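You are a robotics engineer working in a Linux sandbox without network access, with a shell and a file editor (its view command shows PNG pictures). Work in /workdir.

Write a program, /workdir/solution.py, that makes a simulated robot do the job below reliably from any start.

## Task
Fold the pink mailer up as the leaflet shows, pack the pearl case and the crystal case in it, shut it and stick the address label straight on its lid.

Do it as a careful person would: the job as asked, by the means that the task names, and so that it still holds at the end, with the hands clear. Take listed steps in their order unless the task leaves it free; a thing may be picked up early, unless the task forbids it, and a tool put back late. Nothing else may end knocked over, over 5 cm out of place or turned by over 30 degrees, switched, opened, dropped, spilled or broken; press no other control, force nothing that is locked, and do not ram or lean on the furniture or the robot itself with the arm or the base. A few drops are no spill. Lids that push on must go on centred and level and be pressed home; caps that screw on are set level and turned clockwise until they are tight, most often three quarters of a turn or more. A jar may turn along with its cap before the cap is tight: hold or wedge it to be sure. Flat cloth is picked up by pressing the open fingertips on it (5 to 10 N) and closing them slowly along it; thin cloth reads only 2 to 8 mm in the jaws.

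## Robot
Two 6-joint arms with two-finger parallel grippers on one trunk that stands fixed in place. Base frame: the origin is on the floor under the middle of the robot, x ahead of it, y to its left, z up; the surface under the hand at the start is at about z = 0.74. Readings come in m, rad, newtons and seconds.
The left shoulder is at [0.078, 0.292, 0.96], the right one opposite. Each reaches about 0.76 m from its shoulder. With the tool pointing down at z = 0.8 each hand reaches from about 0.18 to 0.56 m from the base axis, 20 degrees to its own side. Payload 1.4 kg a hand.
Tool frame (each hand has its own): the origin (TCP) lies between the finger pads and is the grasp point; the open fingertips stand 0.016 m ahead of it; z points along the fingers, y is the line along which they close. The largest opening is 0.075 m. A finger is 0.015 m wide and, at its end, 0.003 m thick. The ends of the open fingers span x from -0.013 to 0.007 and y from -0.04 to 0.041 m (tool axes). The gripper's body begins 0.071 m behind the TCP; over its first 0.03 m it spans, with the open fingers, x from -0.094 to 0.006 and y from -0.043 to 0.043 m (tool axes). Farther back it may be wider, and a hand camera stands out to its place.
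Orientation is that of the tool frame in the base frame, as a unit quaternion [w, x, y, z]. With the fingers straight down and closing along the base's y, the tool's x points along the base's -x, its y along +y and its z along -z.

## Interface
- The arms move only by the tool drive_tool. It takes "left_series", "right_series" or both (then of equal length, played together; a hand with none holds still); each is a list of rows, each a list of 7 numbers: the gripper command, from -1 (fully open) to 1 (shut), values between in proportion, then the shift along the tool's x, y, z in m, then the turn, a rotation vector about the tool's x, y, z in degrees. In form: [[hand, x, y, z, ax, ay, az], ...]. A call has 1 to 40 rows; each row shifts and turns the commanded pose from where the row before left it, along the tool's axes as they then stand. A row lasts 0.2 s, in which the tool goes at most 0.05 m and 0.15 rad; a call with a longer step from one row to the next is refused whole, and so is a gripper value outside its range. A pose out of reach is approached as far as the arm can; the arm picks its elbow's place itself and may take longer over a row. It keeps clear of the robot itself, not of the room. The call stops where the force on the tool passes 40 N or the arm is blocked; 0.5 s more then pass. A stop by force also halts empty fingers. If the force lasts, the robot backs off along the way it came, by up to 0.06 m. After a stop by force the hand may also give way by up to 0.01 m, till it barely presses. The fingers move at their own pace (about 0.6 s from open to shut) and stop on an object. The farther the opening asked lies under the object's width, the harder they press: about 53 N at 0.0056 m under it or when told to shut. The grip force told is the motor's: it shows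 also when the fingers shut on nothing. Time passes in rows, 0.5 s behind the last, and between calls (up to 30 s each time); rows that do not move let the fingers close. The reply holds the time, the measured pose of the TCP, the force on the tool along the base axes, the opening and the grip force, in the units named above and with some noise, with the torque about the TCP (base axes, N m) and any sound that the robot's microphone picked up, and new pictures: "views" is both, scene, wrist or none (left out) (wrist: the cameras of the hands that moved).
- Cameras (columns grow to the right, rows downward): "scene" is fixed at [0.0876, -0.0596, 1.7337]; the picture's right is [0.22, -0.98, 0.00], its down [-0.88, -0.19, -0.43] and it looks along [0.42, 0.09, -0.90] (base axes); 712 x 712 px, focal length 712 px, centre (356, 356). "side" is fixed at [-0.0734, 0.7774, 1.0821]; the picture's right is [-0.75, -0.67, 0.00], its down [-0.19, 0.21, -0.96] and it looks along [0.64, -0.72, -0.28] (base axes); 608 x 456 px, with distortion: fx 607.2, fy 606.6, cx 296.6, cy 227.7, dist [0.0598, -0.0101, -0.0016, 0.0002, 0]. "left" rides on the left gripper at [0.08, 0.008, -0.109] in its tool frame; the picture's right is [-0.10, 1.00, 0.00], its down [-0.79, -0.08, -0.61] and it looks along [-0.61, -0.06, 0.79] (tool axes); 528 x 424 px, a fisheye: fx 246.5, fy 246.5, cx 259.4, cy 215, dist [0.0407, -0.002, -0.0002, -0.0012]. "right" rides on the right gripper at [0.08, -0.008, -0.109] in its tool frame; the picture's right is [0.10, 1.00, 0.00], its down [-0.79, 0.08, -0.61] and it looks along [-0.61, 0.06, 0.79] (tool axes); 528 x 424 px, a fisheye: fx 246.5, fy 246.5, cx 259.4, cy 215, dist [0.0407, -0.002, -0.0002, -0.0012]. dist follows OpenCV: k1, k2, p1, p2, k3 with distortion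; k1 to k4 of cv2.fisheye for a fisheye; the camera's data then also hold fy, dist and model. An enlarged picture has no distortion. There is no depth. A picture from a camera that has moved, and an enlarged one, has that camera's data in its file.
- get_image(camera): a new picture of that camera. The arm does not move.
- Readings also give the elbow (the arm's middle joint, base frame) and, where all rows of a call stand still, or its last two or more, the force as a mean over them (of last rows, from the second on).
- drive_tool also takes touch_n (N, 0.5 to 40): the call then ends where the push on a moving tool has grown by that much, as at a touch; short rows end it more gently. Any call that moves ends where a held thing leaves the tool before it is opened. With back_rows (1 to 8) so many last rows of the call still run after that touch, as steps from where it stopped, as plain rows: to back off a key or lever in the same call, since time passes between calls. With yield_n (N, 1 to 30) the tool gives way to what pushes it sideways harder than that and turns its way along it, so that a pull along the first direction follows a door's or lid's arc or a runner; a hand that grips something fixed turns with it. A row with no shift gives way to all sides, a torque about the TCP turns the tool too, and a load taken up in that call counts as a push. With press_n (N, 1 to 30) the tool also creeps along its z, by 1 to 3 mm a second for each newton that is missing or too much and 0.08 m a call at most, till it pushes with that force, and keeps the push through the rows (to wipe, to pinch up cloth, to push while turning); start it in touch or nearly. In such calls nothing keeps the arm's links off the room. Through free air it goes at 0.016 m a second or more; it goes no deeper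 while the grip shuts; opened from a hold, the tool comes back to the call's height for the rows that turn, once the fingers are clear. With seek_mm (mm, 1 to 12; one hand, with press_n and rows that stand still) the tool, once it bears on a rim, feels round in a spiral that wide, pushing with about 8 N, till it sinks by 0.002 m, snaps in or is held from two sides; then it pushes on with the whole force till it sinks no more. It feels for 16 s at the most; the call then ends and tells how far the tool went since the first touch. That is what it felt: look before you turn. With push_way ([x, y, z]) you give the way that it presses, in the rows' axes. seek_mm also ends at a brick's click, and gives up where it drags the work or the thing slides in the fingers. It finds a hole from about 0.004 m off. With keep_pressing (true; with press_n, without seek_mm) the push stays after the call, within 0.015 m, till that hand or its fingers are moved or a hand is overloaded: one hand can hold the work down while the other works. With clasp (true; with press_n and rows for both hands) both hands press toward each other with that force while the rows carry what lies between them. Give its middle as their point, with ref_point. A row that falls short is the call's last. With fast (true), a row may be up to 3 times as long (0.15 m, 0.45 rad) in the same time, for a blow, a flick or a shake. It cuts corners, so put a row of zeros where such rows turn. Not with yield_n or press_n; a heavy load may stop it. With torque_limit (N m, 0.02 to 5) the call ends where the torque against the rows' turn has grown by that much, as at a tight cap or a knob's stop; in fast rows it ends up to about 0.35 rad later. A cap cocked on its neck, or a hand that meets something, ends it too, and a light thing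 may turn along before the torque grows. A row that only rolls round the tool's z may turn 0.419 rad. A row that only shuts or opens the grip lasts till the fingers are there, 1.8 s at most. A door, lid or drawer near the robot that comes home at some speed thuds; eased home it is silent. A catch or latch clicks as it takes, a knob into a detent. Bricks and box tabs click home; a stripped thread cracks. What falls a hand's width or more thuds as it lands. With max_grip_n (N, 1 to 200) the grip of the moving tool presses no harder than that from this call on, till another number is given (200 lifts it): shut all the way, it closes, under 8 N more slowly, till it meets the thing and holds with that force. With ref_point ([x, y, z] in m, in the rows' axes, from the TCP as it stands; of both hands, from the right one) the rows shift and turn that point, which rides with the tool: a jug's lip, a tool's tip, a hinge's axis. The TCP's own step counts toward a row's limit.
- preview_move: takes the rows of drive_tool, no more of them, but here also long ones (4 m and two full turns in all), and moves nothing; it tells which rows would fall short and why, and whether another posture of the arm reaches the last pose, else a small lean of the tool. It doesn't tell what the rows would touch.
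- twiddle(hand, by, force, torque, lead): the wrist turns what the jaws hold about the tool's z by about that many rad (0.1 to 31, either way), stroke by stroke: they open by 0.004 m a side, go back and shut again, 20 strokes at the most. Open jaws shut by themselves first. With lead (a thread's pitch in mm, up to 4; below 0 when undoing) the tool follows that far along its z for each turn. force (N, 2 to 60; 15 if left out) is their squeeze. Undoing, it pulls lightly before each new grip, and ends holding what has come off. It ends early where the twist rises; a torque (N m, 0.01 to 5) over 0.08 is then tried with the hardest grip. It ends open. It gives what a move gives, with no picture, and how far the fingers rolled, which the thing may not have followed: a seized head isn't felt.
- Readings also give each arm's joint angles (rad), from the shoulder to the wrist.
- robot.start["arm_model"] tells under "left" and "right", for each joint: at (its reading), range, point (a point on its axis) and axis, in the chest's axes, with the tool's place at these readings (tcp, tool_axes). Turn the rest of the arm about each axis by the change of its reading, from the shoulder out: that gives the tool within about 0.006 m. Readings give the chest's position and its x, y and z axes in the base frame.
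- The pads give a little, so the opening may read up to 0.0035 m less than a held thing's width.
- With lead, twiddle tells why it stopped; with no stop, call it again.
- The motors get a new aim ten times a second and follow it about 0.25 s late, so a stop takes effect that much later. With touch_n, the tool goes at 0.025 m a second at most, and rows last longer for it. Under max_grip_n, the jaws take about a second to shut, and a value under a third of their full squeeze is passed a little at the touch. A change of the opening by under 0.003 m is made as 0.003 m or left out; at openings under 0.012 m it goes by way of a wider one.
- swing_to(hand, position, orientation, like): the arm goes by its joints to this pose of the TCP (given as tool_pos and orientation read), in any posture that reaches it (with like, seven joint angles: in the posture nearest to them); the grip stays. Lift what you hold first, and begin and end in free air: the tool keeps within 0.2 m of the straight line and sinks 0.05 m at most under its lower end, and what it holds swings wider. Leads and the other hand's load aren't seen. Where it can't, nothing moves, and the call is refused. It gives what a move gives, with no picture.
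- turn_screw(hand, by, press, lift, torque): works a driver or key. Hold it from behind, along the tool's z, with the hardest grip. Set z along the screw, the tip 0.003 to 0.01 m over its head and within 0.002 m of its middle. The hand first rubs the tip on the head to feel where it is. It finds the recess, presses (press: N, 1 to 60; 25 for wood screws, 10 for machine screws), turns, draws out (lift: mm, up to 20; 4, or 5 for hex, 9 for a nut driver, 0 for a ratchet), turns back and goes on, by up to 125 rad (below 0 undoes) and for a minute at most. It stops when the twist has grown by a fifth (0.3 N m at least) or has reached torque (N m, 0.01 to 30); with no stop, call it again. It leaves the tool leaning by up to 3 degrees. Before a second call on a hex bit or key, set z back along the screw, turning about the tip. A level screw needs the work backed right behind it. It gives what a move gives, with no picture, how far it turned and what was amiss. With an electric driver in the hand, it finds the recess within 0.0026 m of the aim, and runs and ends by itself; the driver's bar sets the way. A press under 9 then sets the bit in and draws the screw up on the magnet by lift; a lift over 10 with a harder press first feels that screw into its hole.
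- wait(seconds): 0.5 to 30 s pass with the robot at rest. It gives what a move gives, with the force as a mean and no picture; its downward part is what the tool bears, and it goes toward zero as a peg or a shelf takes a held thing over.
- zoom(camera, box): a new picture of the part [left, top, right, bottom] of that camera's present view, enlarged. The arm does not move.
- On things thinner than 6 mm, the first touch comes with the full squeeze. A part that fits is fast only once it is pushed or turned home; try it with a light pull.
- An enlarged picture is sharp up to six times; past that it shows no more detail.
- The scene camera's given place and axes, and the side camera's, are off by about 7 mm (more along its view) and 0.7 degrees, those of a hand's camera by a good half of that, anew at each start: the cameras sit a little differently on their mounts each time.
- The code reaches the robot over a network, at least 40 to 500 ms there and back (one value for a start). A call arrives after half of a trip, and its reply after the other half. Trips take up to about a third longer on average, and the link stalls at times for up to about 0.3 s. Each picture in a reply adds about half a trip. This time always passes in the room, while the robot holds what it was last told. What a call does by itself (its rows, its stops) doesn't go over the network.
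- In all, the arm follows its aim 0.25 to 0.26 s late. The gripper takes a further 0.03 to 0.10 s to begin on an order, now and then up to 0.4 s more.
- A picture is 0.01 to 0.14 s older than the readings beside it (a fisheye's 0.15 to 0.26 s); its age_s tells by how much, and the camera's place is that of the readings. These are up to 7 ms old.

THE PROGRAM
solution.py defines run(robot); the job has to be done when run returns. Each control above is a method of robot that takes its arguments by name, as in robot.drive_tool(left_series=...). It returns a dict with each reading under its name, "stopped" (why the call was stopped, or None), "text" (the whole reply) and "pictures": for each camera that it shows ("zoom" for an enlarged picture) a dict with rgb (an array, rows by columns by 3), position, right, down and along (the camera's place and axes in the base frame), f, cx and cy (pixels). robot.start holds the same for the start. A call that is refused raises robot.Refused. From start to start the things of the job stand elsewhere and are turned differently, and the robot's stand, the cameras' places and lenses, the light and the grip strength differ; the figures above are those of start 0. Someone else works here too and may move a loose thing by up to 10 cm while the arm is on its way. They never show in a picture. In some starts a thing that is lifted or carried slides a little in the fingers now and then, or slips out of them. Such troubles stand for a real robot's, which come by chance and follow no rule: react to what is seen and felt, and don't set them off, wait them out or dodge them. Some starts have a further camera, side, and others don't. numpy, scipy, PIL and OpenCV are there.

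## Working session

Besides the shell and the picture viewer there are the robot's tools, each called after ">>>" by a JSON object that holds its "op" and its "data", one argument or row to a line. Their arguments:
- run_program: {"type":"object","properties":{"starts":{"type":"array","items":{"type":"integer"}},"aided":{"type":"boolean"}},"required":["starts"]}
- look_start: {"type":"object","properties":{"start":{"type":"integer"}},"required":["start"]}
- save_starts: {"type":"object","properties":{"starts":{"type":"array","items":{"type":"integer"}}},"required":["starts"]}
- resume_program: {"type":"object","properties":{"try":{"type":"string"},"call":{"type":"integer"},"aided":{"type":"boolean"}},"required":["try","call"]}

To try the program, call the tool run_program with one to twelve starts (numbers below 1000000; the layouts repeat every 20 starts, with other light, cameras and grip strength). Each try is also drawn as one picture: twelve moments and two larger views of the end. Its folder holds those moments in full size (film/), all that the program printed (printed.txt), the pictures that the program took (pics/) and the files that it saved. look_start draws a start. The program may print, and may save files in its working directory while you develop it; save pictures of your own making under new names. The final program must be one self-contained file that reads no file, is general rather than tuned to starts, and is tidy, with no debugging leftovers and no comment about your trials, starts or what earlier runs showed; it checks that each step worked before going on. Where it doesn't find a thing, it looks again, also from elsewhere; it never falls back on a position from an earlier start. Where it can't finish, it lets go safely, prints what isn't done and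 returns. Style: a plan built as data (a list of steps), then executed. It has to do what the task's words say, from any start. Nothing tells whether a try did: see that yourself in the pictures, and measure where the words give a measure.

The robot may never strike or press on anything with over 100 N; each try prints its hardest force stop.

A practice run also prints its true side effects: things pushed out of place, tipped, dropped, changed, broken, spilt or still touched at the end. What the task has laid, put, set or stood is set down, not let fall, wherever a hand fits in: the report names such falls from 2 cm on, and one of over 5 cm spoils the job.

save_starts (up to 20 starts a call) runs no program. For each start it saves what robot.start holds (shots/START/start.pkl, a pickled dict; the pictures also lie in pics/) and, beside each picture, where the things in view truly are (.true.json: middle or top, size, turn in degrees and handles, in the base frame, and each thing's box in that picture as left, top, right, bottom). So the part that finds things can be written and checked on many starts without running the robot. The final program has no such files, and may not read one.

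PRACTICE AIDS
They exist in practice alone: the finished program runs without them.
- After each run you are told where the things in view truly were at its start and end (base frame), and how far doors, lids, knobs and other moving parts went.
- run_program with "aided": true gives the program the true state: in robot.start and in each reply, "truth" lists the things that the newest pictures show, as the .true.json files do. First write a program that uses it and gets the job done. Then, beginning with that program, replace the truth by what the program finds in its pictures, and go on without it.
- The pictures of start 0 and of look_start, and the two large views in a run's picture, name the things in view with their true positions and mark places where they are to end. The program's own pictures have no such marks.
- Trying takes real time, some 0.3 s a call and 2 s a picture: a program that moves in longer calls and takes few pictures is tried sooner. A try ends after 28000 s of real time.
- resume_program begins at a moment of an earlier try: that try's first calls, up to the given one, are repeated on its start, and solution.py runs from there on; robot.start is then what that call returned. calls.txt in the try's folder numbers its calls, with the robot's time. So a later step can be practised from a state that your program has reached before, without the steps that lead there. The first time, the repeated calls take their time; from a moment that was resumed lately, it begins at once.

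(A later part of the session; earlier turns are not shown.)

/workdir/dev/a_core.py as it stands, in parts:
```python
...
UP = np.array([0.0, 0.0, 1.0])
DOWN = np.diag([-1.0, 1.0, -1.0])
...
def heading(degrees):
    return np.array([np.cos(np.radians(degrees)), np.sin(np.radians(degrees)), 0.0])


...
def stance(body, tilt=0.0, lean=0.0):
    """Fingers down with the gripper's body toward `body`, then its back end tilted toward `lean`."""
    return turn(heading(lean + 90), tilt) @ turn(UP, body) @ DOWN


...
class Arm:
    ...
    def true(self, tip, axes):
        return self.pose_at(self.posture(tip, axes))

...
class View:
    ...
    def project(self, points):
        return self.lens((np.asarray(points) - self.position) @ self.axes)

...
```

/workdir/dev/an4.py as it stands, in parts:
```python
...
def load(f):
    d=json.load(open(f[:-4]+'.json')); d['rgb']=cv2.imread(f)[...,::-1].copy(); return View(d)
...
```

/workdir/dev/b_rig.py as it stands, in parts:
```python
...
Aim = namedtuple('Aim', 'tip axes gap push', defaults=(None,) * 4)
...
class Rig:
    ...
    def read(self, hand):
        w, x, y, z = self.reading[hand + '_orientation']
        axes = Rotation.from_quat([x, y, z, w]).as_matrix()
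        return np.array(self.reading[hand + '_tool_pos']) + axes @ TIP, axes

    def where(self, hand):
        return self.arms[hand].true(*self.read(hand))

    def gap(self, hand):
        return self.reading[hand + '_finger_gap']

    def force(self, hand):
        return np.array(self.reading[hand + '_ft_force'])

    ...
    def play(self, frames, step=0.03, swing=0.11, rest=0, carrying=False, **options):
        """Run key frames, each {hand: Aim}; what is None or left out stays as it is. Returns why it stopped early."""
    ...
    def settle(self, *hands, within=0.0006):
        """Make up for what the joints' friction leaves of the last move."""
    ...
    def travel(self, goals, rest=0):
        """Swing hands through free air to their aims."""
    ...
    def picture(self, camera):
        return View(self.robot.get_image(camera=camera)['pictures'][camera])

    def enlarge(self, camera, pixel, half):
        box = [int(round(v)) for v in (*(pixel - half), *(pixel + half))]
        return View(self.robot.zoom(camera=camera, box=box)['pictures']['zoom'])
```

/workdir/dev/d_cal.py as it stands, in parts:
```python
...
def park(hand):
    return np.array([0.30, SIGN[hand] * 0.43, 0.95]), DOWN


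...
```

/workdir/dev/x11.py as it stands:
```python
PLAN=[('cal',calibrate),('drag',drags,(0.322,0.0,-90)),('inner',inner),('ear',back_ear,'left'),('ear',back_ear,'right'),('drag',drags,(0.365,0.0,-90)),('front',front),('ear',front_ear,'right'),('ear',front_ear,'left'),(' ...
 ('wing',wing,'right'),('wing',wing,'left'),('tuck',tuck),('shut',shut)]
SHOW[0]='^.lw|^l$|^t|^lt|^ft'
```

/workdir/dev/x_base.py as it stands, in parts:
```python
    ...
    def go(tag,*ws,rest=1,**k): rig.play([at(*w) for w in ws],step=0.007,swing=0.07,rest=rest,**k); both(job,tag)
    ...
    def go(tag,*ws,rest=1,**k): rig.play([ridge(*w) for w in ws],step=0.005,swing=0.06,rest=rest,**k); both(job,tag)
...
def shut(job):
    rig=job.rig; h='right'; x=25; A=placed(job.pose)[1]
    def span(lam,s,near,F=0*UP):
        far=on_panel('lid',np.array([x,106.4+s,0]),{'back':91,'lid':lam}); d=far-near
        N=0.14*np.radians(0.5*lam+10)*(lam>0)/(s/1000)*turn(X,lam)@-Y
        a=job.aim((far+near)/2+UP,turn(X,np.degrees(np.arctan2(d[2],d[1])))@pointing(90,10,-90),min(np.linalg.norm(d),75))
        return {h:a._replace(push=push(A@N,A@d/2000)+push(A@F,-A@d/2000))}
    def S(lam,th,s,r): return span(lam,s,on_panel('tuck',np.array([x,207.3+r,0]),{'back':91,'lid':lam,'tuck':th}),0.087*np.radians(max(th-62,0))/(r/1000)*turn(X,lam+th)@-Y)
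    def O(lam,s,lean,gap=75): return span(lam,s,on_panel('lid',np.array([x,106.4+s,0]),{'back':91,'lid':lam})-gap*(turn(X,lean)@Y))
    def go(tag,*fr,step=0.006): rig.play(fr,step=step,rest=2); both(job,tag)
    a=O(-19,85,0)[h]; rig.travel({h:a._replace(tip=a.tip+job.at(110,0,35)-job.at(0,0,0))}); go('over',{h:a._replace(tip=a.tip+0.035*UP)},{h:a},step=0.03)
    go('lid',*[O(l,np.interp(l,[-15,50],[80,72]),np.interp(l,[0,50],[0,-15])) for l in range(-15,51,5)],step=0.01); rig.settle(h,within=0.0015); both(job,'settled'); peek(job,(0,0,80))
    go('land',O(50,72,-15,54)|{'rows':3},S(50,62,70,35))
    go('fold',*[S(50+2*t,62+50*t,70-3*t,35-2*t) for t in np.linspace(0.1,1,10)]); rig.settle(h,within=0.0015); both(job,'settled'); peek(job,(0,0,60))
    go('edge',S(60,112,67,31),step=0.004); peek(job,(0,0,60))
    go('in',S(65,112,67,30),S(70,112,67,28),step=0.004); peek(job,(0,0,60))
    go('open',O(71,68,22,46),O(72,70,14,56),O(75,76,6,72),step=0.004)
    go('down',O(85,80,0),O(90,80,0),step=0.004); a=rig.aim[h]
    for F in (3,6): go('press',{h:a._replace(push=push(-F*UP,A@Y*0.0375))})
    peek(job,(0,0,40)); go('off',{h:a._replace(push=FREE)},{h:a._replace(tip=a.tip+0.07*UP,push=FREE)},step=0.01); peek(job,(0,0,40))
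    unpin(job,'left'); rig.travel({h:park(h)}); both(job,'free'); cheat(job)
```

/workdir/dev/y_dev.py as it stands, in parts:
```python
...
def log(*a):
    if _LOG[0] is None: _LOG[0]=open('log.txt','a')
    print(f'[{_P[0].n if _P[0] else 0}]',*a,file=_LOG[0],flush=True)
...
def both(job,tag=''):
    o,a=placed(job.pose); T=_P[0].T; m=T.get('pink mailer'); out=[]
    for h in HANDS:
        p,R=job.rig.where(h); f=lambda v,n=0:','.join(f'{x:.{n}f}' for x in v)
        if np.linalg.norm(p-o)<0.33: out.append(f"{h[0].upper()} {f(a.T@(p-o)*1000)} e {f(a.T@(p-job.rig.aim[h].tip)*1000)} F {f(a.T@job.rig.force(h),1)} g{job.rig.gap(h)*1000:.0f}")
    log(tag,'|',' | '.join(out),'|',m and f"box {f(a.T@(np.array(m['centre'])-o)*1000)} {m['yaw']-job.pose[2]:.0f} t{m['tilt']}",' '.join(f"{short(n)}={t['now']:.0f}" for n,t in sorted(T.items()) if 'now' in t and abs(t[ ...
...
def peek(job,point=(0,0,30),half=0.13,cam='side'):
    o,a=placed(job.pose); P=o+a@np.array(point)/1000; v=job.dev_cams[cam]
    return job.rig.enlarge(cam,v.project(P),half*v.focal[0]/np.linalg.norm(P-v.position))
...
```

>>> {"op": "resume_program", "data": {
  "try": "052_start15",
  "call": 308,
  "aided": true
}}

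```text
start 15: the program ran to its end; ended at 867 s after 25 calls; force stops 0; side effects: none; picture: runs/053_start15/film.png
truly, at the start (base frame, m): pink mailer middle [0.354, 0.019, 0.741], turned -81.0 degrees; pearl case middle [0.572, 0.284, 0.748], turned 77.0 degrees; pink mailer inside top [0.358, 0.019, 0.742], turned -81.0 degrees; crystal case middle [0.456, 0.288, 0.748], turned 117.0 degrees; address label middle [0.562, -0.215, 0.815], turned -54.0 degrees; pink mailer right front ear middle [0.294, -0.104, 0.741], turned to -0.0 degrees (shut 90.0, open 0.0); pink mailer right outer wall middle [0.372, -0.1, 0.741], turned to -0.0 degrees (shut 90.0, open 0.0); pink mailer right wall top middle [0.377, -0.129, 0.741], turned to 0.0 degrees (shut 90.0, open 0.0); pink mailer right inner wall middle [0.382, -0.158, 0.741], turned to 0.0 degrees (shut 90.0, open 0.0); pink mailer front wall middle [0.276, 0.006, 0.741], turned to 0.0 degrees (shut 90.0, open 0.0); pink mailer right back ear middle [0.448, -0.08, 0.741], turned to 0.0 degrees (shut 90.0, open 0.0); pink mailer back wall middle [0.433, 0.031, 0.741], turned to -0.0 degrees (shut 90.0, open 0.0); pink mailer left inner wall middle [0.327, 0.196, 0.741], turned to 0.0 degrees (shut 90.0, open 0.0); pink mailer left wall top middle [0.331, 0.166, 0.741], turned to 0.0 degrees (shut 90.0, open 0.0); pink mailer left outer wall middle [0.336, 0.137, 0.741], turned to -0.0 degrees (shut 90.0, open 0.0); pink mailer right lid wing middle [0.527, -0.058, 0.741], turned to 0.0 degrees (shut 90.0, open 0.0)
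truly, at the end (base frame, m): pink mailer middle [0.385, -0.007, 0.741], turned -89.0 degrees; pearl case middle [0.572, 0.284, 0.748], turned 77.0 degrees; pink mailer inside top [0.389, -0.007, 0.742], turned -89.0 degrees; crystal case middle [0.456, 0.288, 0.748], turned 117.0 degrees; address label middle [0.562, -0.215, 0.815], turned -54.0 degrees; pink mailer right lid wing middle [0.385, -0.088, 0.812], turned to 92.2 degrees (shut 90.0, open 0.0); pink mailer right wall top middle [0.387, -0.096, 0.796], turned to 89.1 degrees (shut 90.0, open 0.0); pink mailer right outer wall middle [0.387, -0.099, 0.769], turned to 89.5 degrees (shut 90.0, open 0.0); pink mailer left lid wing middle [0.381, 0.075, 0.812], turned to 89.4 degrees (shut 90.0, open 0.0); pink mailer left wall top middle [0.383, 0.082, 0.796], turned to 88.3 degrees (shut 90.0, open 0.0); pink mailer right inner wall middle [0.387, -0.093, 0.769], turned to 90.1 degrees (shut 90.0, open 0.0); pink mailer left outer wall middle [0.383, 0.085, 0.769], turned to 89.5 degrees (shut 90.0, open 0.0); pink mailer right back ear middle [0.416, -0.096, 0.767], turned to 89.5 degrees (shut 90.0, open 0.0); pink mailer left inner wall middle [0.383, 0.079, 0.769], turned to 90.9 degrees (shut 90.0, open 0.0); label feeder middle [0.596, -0.189, 0.777], turned -54.0 degrees; pink mailer tuck flap middle [0.334, -0.008, 0.85], turned to 59.9 degrees (shut 90.0, open 0.0)
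truly, parts that move: pink mailer right front ear turns from 90 (shut) to 0 (open) degrees: -0 at the start, -0 to -0 on the way, -0 at the end; pink mailer right outer wall turns from 90 (shut) to 0 (open) degrees: -0 at the start, -0 to 89.5 on the way, 89.5 at the end; pink mailer right wall top turns from 90 (shut) to 0 (open) degrees: 0 at the start, 0 to 89.5 on the way, 89.1 at the end; pink mailer right inner wall turns from 90 (shut) to 0 (open) degrees: 0 at the start, 0 to 90.1 on the way, 90.1 at the end; pink mailer front wall turns from 90 (shut) to 0 (open) degrees: 0 at the start, 0 to 91.3 on the way, 90.8 at the end; pink mailer right back ear turns from 90 (shut) to 0 (open) degrees: 0 at the start, 0 to 89.5 on the way, 89.5 at the end; pink mailer back wall turns from 90 (shut) to 0 (open) degrees: -0 at the start, -0 to 91.4 on the way, 90.9 at the end; pink mailer left inner wall turns from 90 (shut) to 0 (open) degrees: 0 at the start, 0 to 90.9 on the way, 90.9 at the end
```

```bash
cd /workdir/dev && W=260 ./lg | grep -v ' T end' | sed 's/| L [^|]*//' | cut -c1-190; ./mont - 3 400 zoom
```

```text
/workdir/runs/053_start15
[308] === step 17 shut
[310] over | R 25,41,137 e -0,-0,0 F 1.4,-1.3,-0.1 g75 | box 0,0,1 1 t0 llw=89 l=-11 rlw=92 tf=62
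[311] lid | R 26,-39,112 e 1,1,0 F 1.4,-0.2,1.6 g75 | box 0,0,1 1 t0 llw=89 l=47 rlw=92 tf=62
[312] settled | R 26,-40,111 e 1,0,-1 F 1.4,0.5,1.2 g75 | box 1,-0,1 1 t0 llw=89 l=49 rlw=92 tf=62
[314] land | R 25,-34,101 e -0,-4,-2 F -0.4,1.3,1.0 g57 | box 1,-2,1 0 t0 llw=89 l=51 rlw=92 tf=62
[315] fold | R 28,-27,87 e 3,-7,-4 F 0.3,-1.5,2.0 g38 | box 1,-1,1 0 t0 llw=89 l=59 rlw=92 tf=103
[318] settled | R 26,-21,91 e 1,-1,0 F 1.2,-2.2,1.1 g38 | box 1,-1,1 0 t0 llw=89 l=56 rlw=92 tf=112
[320] edge | R 24,-20,84 e -1,4,2 F -0.6,-1.2,0.8 g38 | box 1,-1,1 0 t0 llw=89 l=56 rlw=92 tf=121
[322] in | R 21,-17,77 e -4,11,8 F 0.8,-1.2,1.5 g36 | box 1,-1,1 0 t0 llw=89 l=57 rlw=92 tf=133
[324] open | R 18,-44,73 e -7,13,2 F 0.4,1.5,1.1 g72 | box 1,-1,1 0 t0 llw=89 l=66 rlw=92 tf=75
[325] down | R 19,-51,57 e -6,15,2 F -1.4,1.0,3.7 g75 | box 1,-1,1 0 t0 llw=89 l=85 rlw=92 tf=62
[326] press | R 19,-52,57 e -6,14,1 F -0.6,0.9,6.7 g75 | box 1,-1,1 0 t0 llw=89 l=85 rlw=92 tf=59
[327] press | R 18,-53,55 e -7,13,0 F -0.5,0.3,8.5 g75 | box 1,-1,1 0 t0 llw=89 l=86 rlw=92 tf=57
[329] off | R 21,-56,125 e -4,10,-0 F 0.6,0.1,-0.3 g75 | box 2,-1,1 0 t0 llw=89 l=51 rlw=92 tf=60
[333] free |  | box 2,-1,1 0 t0 llw=89 rlw=92 tf=60
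/workdir/runs/053_start15 6
```

View /workdir/view/m.png

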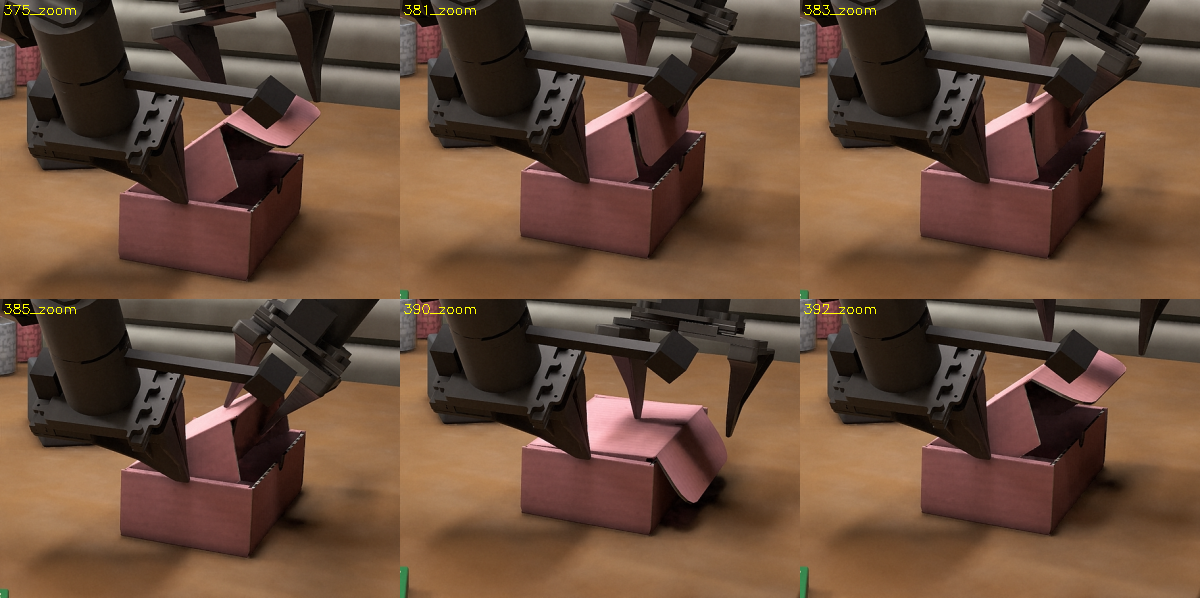

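```bash
cd /workdir/dev && python3 - <<'E'
s=open('x_base.py').read()
old=s[s.index("    go('lid',*[O(l"):s.index("    go('down',O(85,80,0)")]
new='''    go('lid',*[O(l,np.interp(l,[-15,45],[80,72]),np.interp(l,[0,45],[0,-18])) for l in range(-15,46,5)],step=0.01)
    go('land',O(45,72,-18,54)|{'rows':3},S(45,62,70,35))
    go('fold',*[S(45+2*t,62+58*t,70-3*t,35-2*t) for t in np.linspace(0.1,1,10)]); peek(job,(0,0,60))
    go('edge',S(60,117,67,31),step=0.004); peek(job,(0,0,60))
    go('in',S(66,115,67,30),step=0.004); go('in',S(75,112,67,28),step=0.004); peek(job,(0,0,60))
    go('open',O(76,68,25,36),O(76,68,8,36),step=0.004); go('open',O(77,70,5,50),O(78,76,3,72),step=0.004)
'''
s=s.replace(old,new).replace("N=0.14*np.radians","N=0.11*np.radians")
open('x_base.py','w').write(s)
E
./bld -r 052 17 x_base.py x11.py && ./dry
```

```text
resume: try 052_start15 call 308
built 60511
dry ok
```

>>> {"op": "resume_program", "data": {
  "try": "052_start15",
  "call": 308,
  "aided": true
}}

```text
start 15: the program ran to its end; ended at 864 s after 22 calls; force stops 0; side effects: none; picture: runs/054_start15/film.png
truly, at the start (base frame, m): pink mailer middle [0.354, 0.019, 0.741], turned -81.0 degrees; pearl case middle [0.572, 0.284, 0.748], turned 77.0 degrees; pink mailer inside top [0.358, 0.019, 0.742], turned -81.0 degrees; crystal case middle [0.456, 0.288, 0.748], turned 117.0 degrees; address label middle [0.562, -0.215, 0.815], turned -54.0 degrees; pink mailer right front ear middle [0.294, -0.104, 0.741], turned to -0.0 degrees (shut 90.0, open 0.0); pink mailer right outer wall middle [0.372, -0.1, 0.741], turned to -0.0 degrees (shut 90.0, open 0.0); pink mailer right wall top middle [0.377, -0.129, 0.741], turned to 0.0 degrees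 (shut 90.0, open 0.0); pink mailer right inner wall middle [0.382, -0.158, 0.741], turned to 0.0 degrees (shut 90.0, open 0.0); pink mailer front wall middle [0.276, 0.006, 0.741], turned to 0.0 degrees (shut 90.0, open 0.0); pink mailer right back ear middle [0.448, -0.08, 0.741], turned to 0.0 degrees (shut 90.0, open 0.0); pink mailer back wall middle [0.433, 0.031, 0.741], turned to -0.0 degrees (shut 90.0, open 0.0); pink mailer left inner wall middle [0.327, 0.196, 0.741], turned to 0.0 degrees (shut 90.0, open 0.0); pink mailer left wall top middle [0.331, 0.166, 0.741], turned to 0.0 degrees (shut 90.0, open 0.0); pink mailer left outer wall middle [0.336, 0.137, 0.741], turned to -0.0 degrees (shut 90.0, open 0.0); pink mailer right lid wing middle [0.527, -0.058, 0.741], turned to 0.0 degrees (shut 90.0, open 0.0)
truly, at the end (base frame, m): pink mailer middle [0.384, -0.007, 0.741], turned -89.0 degrees; pearl case middle [0.572, 0.284, 0.748], turned 77.0 degrees; pink mailer inside top [0.388, -0.007, 0.742], turned -89.0 degrees; crystal case middle [0.456, 0.288, 0.748], turned 117.0 degrees; address label middle [0.562, -0.215, 0.815], turned -54.0 degrees; pink mailer right wall top middle [0.386, -0.097, 0.796], turned to 89.2 degrees (shut 90.0, open 0.0); pink mailer right outer wall middle [0.386, -0.1, 0.769], turned to 89.5 degrees (shut 90.0, open 0.0); pink mailer left wall top middle [0.383, 0.082, 0.796], turned to 88.3 degrees (shut 90.0, open 0.0); pink mailer right inner wall middle [0.386, -0.094, 0.769], turned to 90.1 degrees (shut 90.0, open 0.0); pink mailer right lid wing middle [0.386, -0.089, 0.774], turned to 92.2 degrees (shut 90.0, open 0.0); pink mailer right back ear middle [0.415, -0.096, 0.766], turned to 89.5 degrees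 (shut 90.0, open 0.0); pink mailer left front ear middle [0.353, 0.081, 0.767], turned to 89.5 degrees (shut 90.0, open 0.0); pink mailer left outer wall middle [0.382, 0.085, 0.769], turned to 89.5 degrees (shut 90.0, open 0.0); pink mailer left inner wall middle [0.383, 0.079, 0.769], turned to 91.0 degrees (shut 90.0, open 0.0); pink mailer left lid wing middle [0.383, 0.075, 0.774], turned to 89.4 degrees (shut 90.0, open 0.0); pink mailer left back ear middle [0.411, 0.082, 0.766], turned to 89.5 degrees (shut 90.0, open 0.0)
truly, parts that move: pink mailer right front ear turns from 90 (shut) to 0 (open) degrees: -0 at the start, -0 to -0 on the way, -0 at the end; pink mailer right outer wall turns from 90 (shut) to 0 (open) degrees: -0 at the start, -0 to 89.5 on the way, 89.5 at the end; pink mailer right wall top turns from 90 (shut) to 0 (open) degrees: 0 at the start, 0 to 89.4 on the way, 89.2 at the end; pink mailer right inner wall turns from 90 (shut) to 0 (open) degrees: 0 at the start, 0 to 90.1 on the way, 90.1 at the end; pink mailer front wall turns from 90 (shut) to 0 (open) degrees: 0 at the start, 0 to 89.6 on the way, 89.1 at the end; pink mailer right back ear turns from 90 (shut) to 0 (open) degrees: 0 at the start, 0 to 89.5 on the way, 89.5 at the end; pink mailer back wall turns from 90 (shut) to 0 (open) degrees: -0 at the start, -0 to 91.4 on the way, 91.3 at the end; pink mailer left inner wall turns from 90 (shut) to 0 (open) degrees: 0 at the start, 0 to 91 on the way, 91 at the end
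```

```bash
cd /workdir/dev && W=260 ./lg | grep -v ' T end' | sed 's/| L [^|]*//' | cut -c1-190; ./mont - 3 400 zoom
```

```text
/workdir/runs/054_start15
[308] === step 17 shut
[310] over | R 25,41,137 e -0,-0,1 F 0.6,-0.2,0.4 g75 | box 0,0,1 1 t0 llw=89 l=-11 rlw=92 tf=62
[311] lid | R 26,-33,118 e 1,2,-0 F 1.1,0.2,1.8 g75 | box 0,0,1 1 t0 llw=89 l=42 rlw=92 tf=62
[312] land | R 26,-28,110 e 1,-2,-1 F -1.3,2.4,2.1 g57 | box 1,-2,1 0 t0 llw=89 l=45 rlw=92 tf=66
[313] fold | R 28,-17,95 e 3,-2,-1 F -0.3,-2.4,1.8 g35 | box 1,-1,1 0 t0 llw=89 l=50 rlw=92 tf=119
[315] edge | R 28,-21,82 e 3,2,0 F 0.2,-1.1,1.9 g35 | box 1,-1,1 0 t0 llw=89 l=59 rlw=92 tf=123
[317] in | R 28,-23,76 e 3,3,2 F 0.7,-2.9,2.3 g35 | box 1,-1,1 0 t0 llw=89 l=63 rlw=92 tf=123
[318] in | R 28,-24,66 e 3,4,3 F -0.4,-1.7,2.0 g35 | box 1,-1,1 0 t0 llw=89 l=71 rlw=92 tf=124
[320] open | R 27,-30,70 e 2,2,1 F 0.3,-0.4,3.1 g36 | box 1,-1,1 0 t0 llw=89 l=73 rlw=92 tf=113
[321] open | R 25,-53,69 e -0,6,-0 F -0.8,1.1,-0.3 g72 | box 1,-1,1 0 t0 llw=89 l=75 rlw=92 tf=101
[322] down | R 24,-61,56 e -1,5,1 F 1.2,-0.1,1.5 g75 | box 1,-1,1 0 t0 llw=89 l=88 rlw=92 tf=91
[323] press | R 25,-62,54 e 0,4,-2 F -0.2,1.3,1.4 g75 | box 2,-2,1 0 t0 llw=89 l=90 rlw=92 tf=89
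[324] press | R 26,-64,52 e 1,2,-3 F -0.1,1.4,5.5 g75 | box 2,-2,1 0 t0 llw=89 l=91 rlw=92 tf=88
[326] off | R 26,-65,123 e 1,1,-2 F 0.2,-0.0,-1.7 g75 | box 2,-2,1 0 t0 llw=89 l=91 tf=88
[330] free |  | box 2,-2,1 0 t0 llw=89 rlw=92
/workdir/runs/054_start15 5
```

View /workdir/view/m.png

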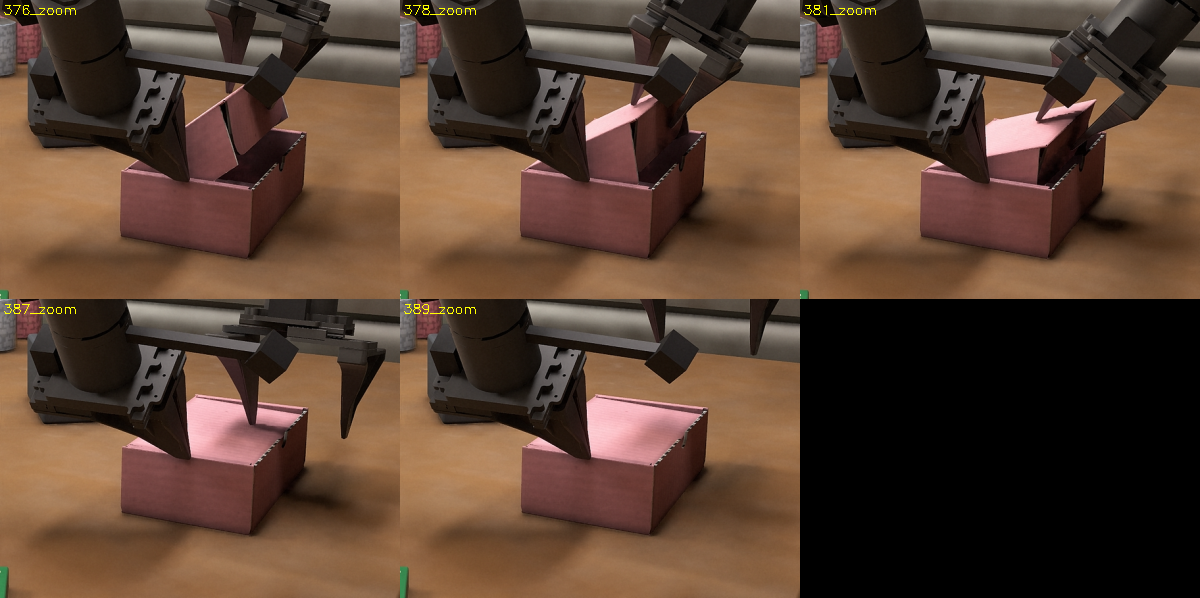

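```bash
cd /workdir/dev && cat >> x_base.py <<'E'
def see_label(job):
    rig=job.rig; rig.picture('scene'); t=_P[0].T.get('address label',dict(centre=[.562,-.215,.815],yaw=-54)); c=np.array(t['centre']); log(t)
    for cam in('scene','side'):
        v=job.dev_cams[cam]; rig.enlarge(cam,v.project(c),0.09*v.focal[0]/np.linalg.norm(c-v.position))
    d=heading(t['yaw']+90)
    for tilt,back,up in((35,0.07,0.03),(75,0.08,-0.025)):
        rig.travel({'right':(c-d*back+up*UP,stance(t['yaw']+90+0,tilt,t['yaw']-90),0.075)},rest=2); v=rig.picture('right'); rig.enlarge('right',v.project(c-d*0.02),80)
    rig.travel({'right':park('right')}); rig.robot.wait(seconds=30); rig.robot.wait(seconds=30); peek(job); both(job,'later')
E
sed -i "s/('shut',shut)\]/('shut',shut),('see',see_label)]/" x11.py && ./bld -r 054 18 x_base.py x11.py && ./dry; python3 - <<'E'
import json,glob,numpy as np
for i in range(20):
    T={}
    for f in glob.glob(f'/workdir/shots/{i}/pics/*.true.json'):
        for t in json.load(open(f))['things']: T[t['name']]=t
    print(i,[ (n,t.get('centre'),t.get('yaw'),t.get('size'),t.get('handles')) for n,t in T.items() if 'label' in n])
E
```

```text
resume: try 054_start15 call 330
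built 60970
dry ok
0 [('address label', [0.505, -0.27, 0.815], -115.0, [0.06, 0.08, 0.0], None)]
1 [('address label', [0.53, -0.431, 0.815], -93.0, [0.06, 0.08, 0.0], None)]
2 [('address label', [0.141, -0.522, 0.815], -166.0, [0.06, 0.08, 0.0], None)]
3 [('address label', [0.522, -0.228, 0.815], -98.0, [0.06, 0.08, 0.0], None)]
4 [('address label', [0.241, -0.32, 0.815], -83.0, [0.06, 0.08, 0.0], None)]
5 [('address label', [0.394, -0.329, 0.815], -105.0, [0.06, 0.08, 0.0], None)]
6 [('address label', [0.536, -0.3, 0.815], -114.0, [0.06, 0.08, 0.0], None)]
7 [('address label', [0.459, -0.461, 0.815], -64.0, [0.06, 0.08, 0.0], None)]
8 [('address label', [0.568, -0.261, 0.815], -61.0, [0.06, 0.08, 0.0], None)]
9 [('address label', [0.314, -0.338, 0.815], -90.0, [0.06, 0.08, 0.0], None)]
10 [('address label', [0.294, -0.4, 0.815], -73.0, [0.06, 0.08, 0.0], None)]
11 [('address label', [0.338, -0.295, 0.815], -78.0, [0.06, 0.08, 0.0], None), ('label feeder', [0.381, -0.286, 0.777], -78.0, [0.12, 0.118, 0.075], None)]
12 [('address label', [0.37, -0.357, 0.815], -61.0, [0.06, 0.08, 0.0], None)]
13 [('address label', [0.549, -0.457, 0.815], -71.0, [0.06, 0.08, 0.0], None)]
14 [('address label', [0.436, -0.363, 0.815], -103.0, [0.06, 0.08, 0.0], None)]
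15 [('address label', [0.562, -0.215, 0.815], -54.0, [0.06, 0.08, 0.0], None)]
16 [('address label', [0.444, -0.391, 0.815], -112.0, [0.06, 0.08, 0.0], None)]
17 [('address label', [0.384, -0.335, 0.815], -86.0, [0.06, 0.08, 0.0], None)]
18 [('address label', [0.497, -0.24, 0.815], -108.0, [0.06, 0.08, 0.0], None)]
19 [('address label', [0.447, -0.309, 0.815], -88.0, [0.06, 0.08, 0.0], None)]
```

>>> {"op": "resume_program", "data": {
  "try": "054_start15",
  "call": 330,
  "aided": true
}}

```text
start 15: the program ran to its end; ended at 940 s after 13 calls; force stops 0; side effects: none; picture: runs/055_start15/film.png
truly, at the start (base frame, m): pink mailer middle [0.354, 0.019, 0.741], turned -81.0 degrees; pearl case middle [0.572, 0.284, 0.748], turned 77.0 degrees; pink mailer inside top [0.358, 0.019, 0.742], turned -81.0 degrees; crystal case middle [0.456, 0.288, 0.748], turned 117.0 degrees; address label middle [0.562, -0.215, 0.815], turned -54.0 degrees; pink mailer right front ear middle [0.294, -0.104, 0.741], turned to -0.0 degrees (shut 90.0, open 0.0); pink mailer right outer wall middle [0.372, -0.1, 0.741], turned to -0.0 degrees (shut 90.0, open 0.0); pink mailer right wall top middle [0.377, -0.129, 0.741], turned to 0.0 degrees (shut 90.0, open 0.0); pink mailer right inner wall middle [0.382, -0.158, 0.741], turned to 0.0 degrees (shut 90.0, open 0.0); pink mailer front wall middle [0.276, 0.006, 0.741], turned to 0.0 degrees (shut 90.0, open 0.0); pink mailer right back ear middle [0.448, -0.08, 0.741], turned to 0.0 degrees (shut 90.0, open 0.0); pink mailer back wall middle [0.433, 0.031, 0.741], turned to -0.0 degrees (shut 90.0, open 0.0); pink mailer left inner wall middle [0.327, 0.196, 0.741], turned to 0.0 degrees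 (shut 90.0, open 0.0); pink mailer left wall top middle [0.331, 0.166, 0.741], turned to 0.0 degrees (shut 90.0, open 0.0); pink mailer left outer wall middle [0.336, 0.137, 0.741], turned to -0.0 degrees (shut 90.0, open 0.0); pink mailer right lid wing middle [0.527, -0.058, 0.741], turned to 0.0 degrees (shut 90.0, open 0.0)
truly, at the end (base frame, m): pink mailer middle [0.384, -0.007, 0.741], turned -89.0 degrees; pearl case middle [0.572, 0.284, 0.748], turned 77.0 degrees; pink mailer inside top [0.388, -0.007, 0.742], turned -89.0 degrees; crystal case middle [0.456, 0.288, 0.748], turned 117.0 degrees; address label middle [0.562, -0.215, 0.815], turned -54.0 degrees; pink mailer right wall top middle [0.386, -0.097, 0.796], turned to 89.2 degrees (shut 90.0, open 0.0); pink mailer right outer wall middle [0.386, -0.1, 0.769], turned to 89.5 degrees (shut 90.0, open 0.0); pink mailer left wall top middle [0.383, 0.082, 0.796], turned to 88.3 degrees (shut 90.0, open 0.0); pink mailer right inner wall middle [0.386, -0.094, 0.769], turned to 90.1 degrees (shut 90.0, open 0.0); pink mailer right lid wing middle [0.386, -0.089, 0.774], turned to 92.2 degrees (shut 90.0, open 0.0); pink mailer left front ear middle [0.353, 0.081, 0.767], turned to 89.5 degrees (shut 90.0, open 0.0); pink mailer right back ear middle [0.415, -0.096, 0.766], turned to 89.5 degrees (shut 90.0, open 0.0); pink mailer left outer wall middle [0.382, 0.085, 0.769], turned to 89.5 degrees (shut 90.0, open 0.0); pink mailer left inner wall middle [0.383, 0.079, 0.769], turned to 91.0 degrees (shut 90.0, open 0.0); pink mailer left lid wing middle [0.383, 0.075, 0.774], turned to 89.4 degrees (shut 90.0, open 0.0); pink mailer left back ear middle [0.411, 0.082, 0.766], turned to 89.5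 degrees (shut 90.0, open 0.0)
truly, parts that move: pink mailer right front ear turns from 90 (shut) to 0 (open) degrees: -0 at the start, -0 to -0 on the way, -0 at the end; pink mailer right outer wall turns from 90 (shut) to 0 (open) degrees: -0 at the start, -0 to 89.5 on the way, 89.5 at the end; pink mailer right wall top turns from 90 (shut) to 0 (open) degrees: 0 at the start, 0 to 89.4 on the way, 89.2 at the end; pink mailer right inner wall turns from 90 (shut) to 0 (open) degrees: 0 at the start, 0 to 90.1 on the way, 90.1 at the end; pink mailer front wall turns from 90 (shut) to 0 (open) degrees: 0 at the start, 0 to 89.6 on the way, 89.1 at the end; pink mailer right back ear turns from 90 (shut) to 0 (open) degrees: 0 at the start, 0 to 89.5 on the way, 89.5 at the end; pink mailer back wall turns from 90 (shut) to 0 (open) degrees: -0 at the start, -0 to 91.4 on the way, 91.3 at the end; pink mailer left inner wall turns from 90 (shut) to 0 (open) degrees: 0 at the start, 0 to 91 on the way, 91 at the end
```

```bash
cd /workdir/dev && W=260 ./lg | cut -c1-230; ./mont - 3 440 zoom right
```

```text
/workdir/runs/055_start15
[330] === step 18 see
[331] {'name': 'address label', 'centre': [0.562, -0.215, 0.815], 'size': [0.06, 0.08, 0.0], 'yaw': -54.0, 'tilt': 0, 'foot_top_z': [0.815, 0.816]}
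[343] later |  | box 0,0,1 0 t0 llw=89 rlw=92
[343]    T end ([0.384, -0.007, 0.741], -89.0, 0) lbe=90 lfe=90 liw=91 llw=89 low=90 lwt=88 rbe=90 riw=90 rlw=92 row=90 rwt=89
/workdir/runs/055_start15 7
```

View /workdir/view/m.png

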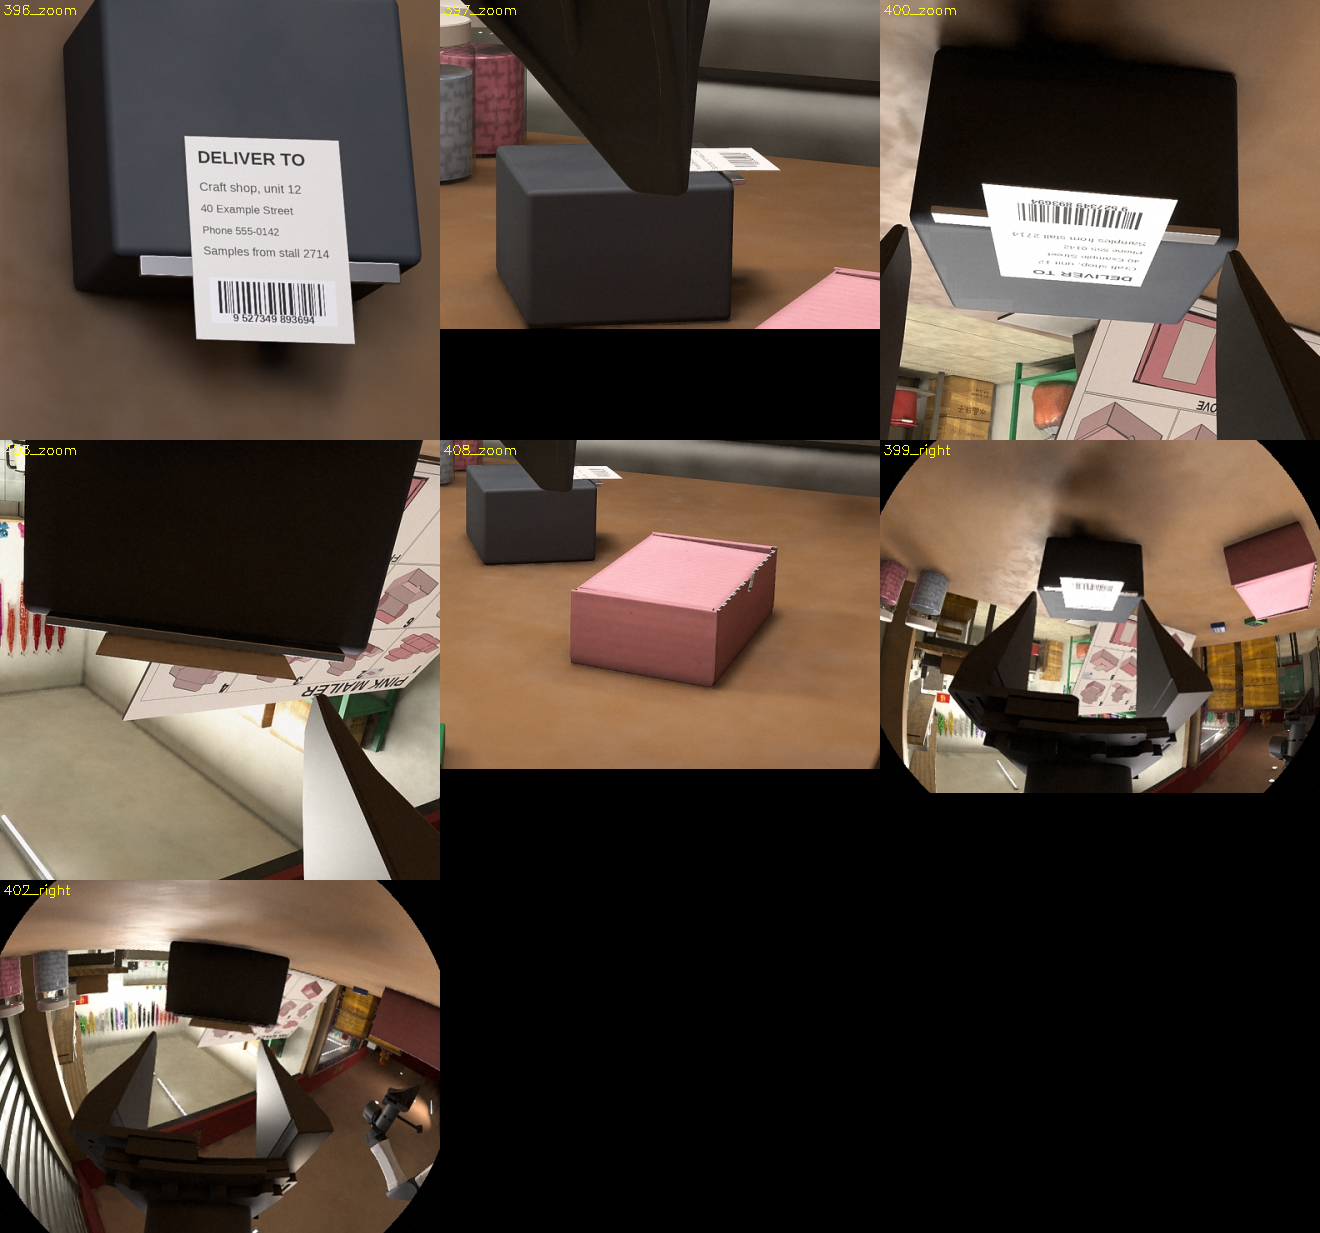

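```bash
cd /workdir/dev && python3 - <<'E'
s=open('x_base.py').read()
s=s[:s.index("def see_label(job):")]
s+='''def near(job,P,half=0.07,cam='side'):
    v=job.dev_cams[cam]; return job.rig.enlarge(cam,v.project(P),half*v.focal[0]/np.linalg.norm(P-v.position))
def lab(job,tag):
    t=_P[0].T.get('address label',{}); log(tag,t.get('centre'),t.get('yaw'),t.get('tilt'),t.get('foot_top_z'),'tip',job.rig.where('right')[0],'F',job.rig.force('right'),'gap',job.rig.gap('right'))
def peel(job,T=35):
    rig=job.rig; h='right'; rig.travel({'left':(np.array([0.25,0.5,1.0]),DOWN)}); rig.picture('scene'); t=_P[0].T.get('address label',dict(centre=[.562,-.215,.815],yaw=-54)); c=np.array(t['centre'])+0.0003*UP
    d=heading(t['yaw']+90); R=stance(t['yaw']+180,T,t['yaw']-90); k=d*np.cos(np.radians(T))+UP*np.sin(np.radians(T))
    def A(u,w,g): return {h:Aim(c+((u-40)*d+w*UP+k*g/2)/1000,R,g/1000)}
    def go(tag,*fr,**kw): rig.play(fr,step=0.005,rest=2,**kw); lab(job,tag); near(job,c)
    rig.travel(A(-25,25,30)); rig.play([A(-8,-12,30)],rest=1); rig.settle(h); go('under',A(7.5,-12,30))
    go('scoop',*[A(8+7*t,-12+14*t,30*(1-t))|{'rows':2} for t in (0.15,0.3,0.45,0.6)]); go('pinch',*[A(8+7*t,-12+14*t,30*(1-t))|{'rows':2} for t in (0.8,1)],max_grip_n=30)
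    go('peel',A(19,15,0)); go('peel',A(28,35,0)); go('peel',A(35,60,0)); go('off',A(35,90,0)); v=rig.picture(h); near(job,c+0.06*UP)
'''
open('x_base.py','w').write(s)
E
sed -i "s/('see',see_label)/('peel',peel)/" x11.py && ./bld -r 054 18 x_base.py x11.py && ./dry
```

```text
resume: try 054_start15 call 330
built 61568
dry ok
```

>>> {"op": "resume_program", "data": {
  "try": "054_start15",
  "call": 330,
  "aided": true
}}

```text
start 15: the program ran to its end; ended at 900 s after 23 calls; force stops 0; side effects: parcel label is still touched; picture: runs/056_start15/film.png
truly, at the start (base frame, m): pink mailer middle [0.354, 0.019, 0.741], turned -81.0 degrees; pearl case middle [0.572, 0.284, 0.748], turned 77.0 degrees; pink mailer inside top [0.358, 0.019, 0.742], turned -81.0 degrees; crystal case middle [0.456, 0.288, 0.748], turned 117.0 degrees; address label middle [0.562, -0.215, 0.815], turned -54.0 degrees; pink mailer right front ear middle [0.294, -0.104, 0.741], turned to -0.0 degrees (shut 90.0, open 0.0); pink mailer right outer wall middle [0.372, -0.1, 0.741], turned to -0.0 degrees (shut 90.0, open 0.0); pink mailer right wall top middle [0.377, -0.129, 0.741], turned to 0.0 degrees (shut 90.0, open 0.0); pink mailer right inner wall middle [0.382, -0.158, 0.741], turned to 0.0 degrees (shut 90.0, open 0.0); pink mailer front wall middle [0.276, 0.006, 0.741], turned to 0.0 degrees (shut 90.0, open 0.0); pink mailer right back ear middle [0.448, -0.08, 0.741], turned to 0.0 degrees (shut 90.0, open 0.0); pink mailer back wall middle [0.433, 0.031, 0.741], turned to -0.0 degrees (shut 90.0, open 0.0); pink mailer left inner wall middle [0.327, 0.196, 0.741], turned to 0.0 degrees (shut 90.0, open 0.0); pink mailer left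 wall top middle [0.331, 0.166, 0.741], turned to 0.0 degrees (shut 90.0, open 0.0); pink mailer left outer wall middle [0.336, 0.137, 0.741], turned to -0.0 degrees (shut 90.0, open 0.0); pink mailer right lid wing middle [0.527, -0.058, 0.741], turned to 0.0 degrees (shut 90.0, open 0.0)
truly, at the end (base frame, m): pink mailer middle [0.384, -0.007, 0.741], turned -89.0 degrees; pearl case middle [0.572, 0.284, 0.748], turned 77.0 degrees; crystal case middle [0.456, 0.288, 0.748], turned 117.0 degrees; address label middle [0.567, -0.21, 0.89], turned -53.0 degrees; label feeder middle [0.596, -0.189, 0.777], turned -54.0 degrees; pink mailer right wall top middle [0.386, -0.097, 0.796], turned to 89.2 degrees (shut 90.0, open 0.0); pink mailer right outer wall middle [0.386, -0.1, 0.769], turned to 89.5 degrees (shut 90.0, open 0.0); pink mailer right lid wing middle [0.386, -0.089, 0.774], turned to 92.2 degrees (shut 90.0, open 0.0); pink mailer right inner wall middle [0.386, -0.094, 0.769], turned to 90.1 degrees (shut 90.0, open 0.0); pink mailer back wall middle [0.436, -0.006, 0.769], turned to 91.3 degrees (shut 90.0, open 0.0); pink mailer lid middle [0.384, -0.007, 0.794], turned to 91.0 degrees (shut 90.0, open 0.0); pink mailer tuck flap middle [0.334, -0.008, 0.767], turned to 88.5 degrees (shut 90.0, open 0.0); pink mailer front wall middle [0.332, -0.009, 0.768], turned to 89.1 degrees (shut 90.0, open 0.0); pink mailer left wall top middle [0.383, 0.082, 0.796], turned to 88.3 degrees (shut 90.0, open 0.0); stock jar middle [0.848, -0.41, 0.795], turned -50.0 degrees; pink mailer left inner wall middle [0.383, 0.079, 0.769], turned to 91.0 degrees (shut 90.0, open 0.0)
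truly, parts that move: pink mailer right front ear turns from 90 (shut) to 0 (open) degrees: -0 at the start, -0 to -0 on the way, -0 at the end; pink mailer right outer wall turns from 90 (shut) to 0 (open) degrees: -0 at the start, -0 to 89.5 on the way, 89.5 at the end; pink mailer right wall top turns from 90 (shut) to 0 (open) degrees: 0 at the start, 0 to 89.2 on the way, 89.2 at the end; pink mailer right inner wall turns from 90 (shut) to 0 (open) degrees: 0 at the start, 0 to 90.1 on the way, 90.1 at the end; pink mailer front wall turns from 90 (shut) to 0 (open) degrees: 0 at the start, 0 to 89.1 on the way, 89.1 at the end; pink mailer right back ear turns from 90 (shut) to 0 (open) degrees: 0 at the start, 0 to 0 on the way, 0 at the end; pink mailer back wall turns from 90 (shut) to 0 (open) degrees: -0 at the start, -0 to 91.3 on the way, 91.3 at the end; pink mailer left inner wall turns from 90 (shut) to 0 (open) degrees: 0 at the start, 0 to 91 on the way, 91 at the end
```

```bash
cd /workdir/dev && W=260 ./lg | cut -c1-200; ./mont - 3 400 zoom right
```

```text
/workdir/runs/056_start15
[330] === step 18 peel
[338] under [0.562, -0.215, 0.816] -54.0 0 [0.815, 0.816] tip [ 0.5441 -0.2282  0.8123] F [-0.8 -0.1 -0.2] gap 0.0294
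[340] scoop [0.563, -0.214, 0.822] -54.0 0 [0.815, 0.828] tip [ 0.5431 -0.2302  0.8153] F [ 0.  -0.6  0.2] gap 0.0117
[342] pinch [0.566, -0.211, 0.826] -53.0 0 [0.815, 0.837] tip [ 0.5455 -0.2284  0.8203] F [1.2 0.2 1.5] gap 0.0003
[344] peel [0.564, -0.212, 0.831] -53.0 20 [0.815, 0.847] tip [ 0.5444 -0.2264  0.8307] F [ 0.5 -0.6 -0.1] gap 0.0003
[346] peel [0.568, -0.209, 0.841] -53.0 39 [0.815, 0.867] tip [ 0.5513 -0.2212  0.8494] F [-0.2 -0.6 -0.3] gap 0.0005
[348] peel [0.568, -0.21, 0.859] -53.0 58 [0.825, 0.893] tip [ 0.558  -0.2178  0.8753] F [ 0.  -0.3  0.7] gap 0.0005
[350] off [0.567, -0.21, 0.89] -53.0 58 [0.856, 0.924] tip [ 0.5572 -0.2176  0.9057] F [-0.2  0.5 -0.5] gap 0.0005
[353]    T end ([0.384, -0.007, 0.741], -89.0, 0) bw=91 fw=89 liw=91 lwt=88 l=91 riw=90 rlw=92 row=90 rwt=89 tf=88
/workdir/runs/056_start15 9
```

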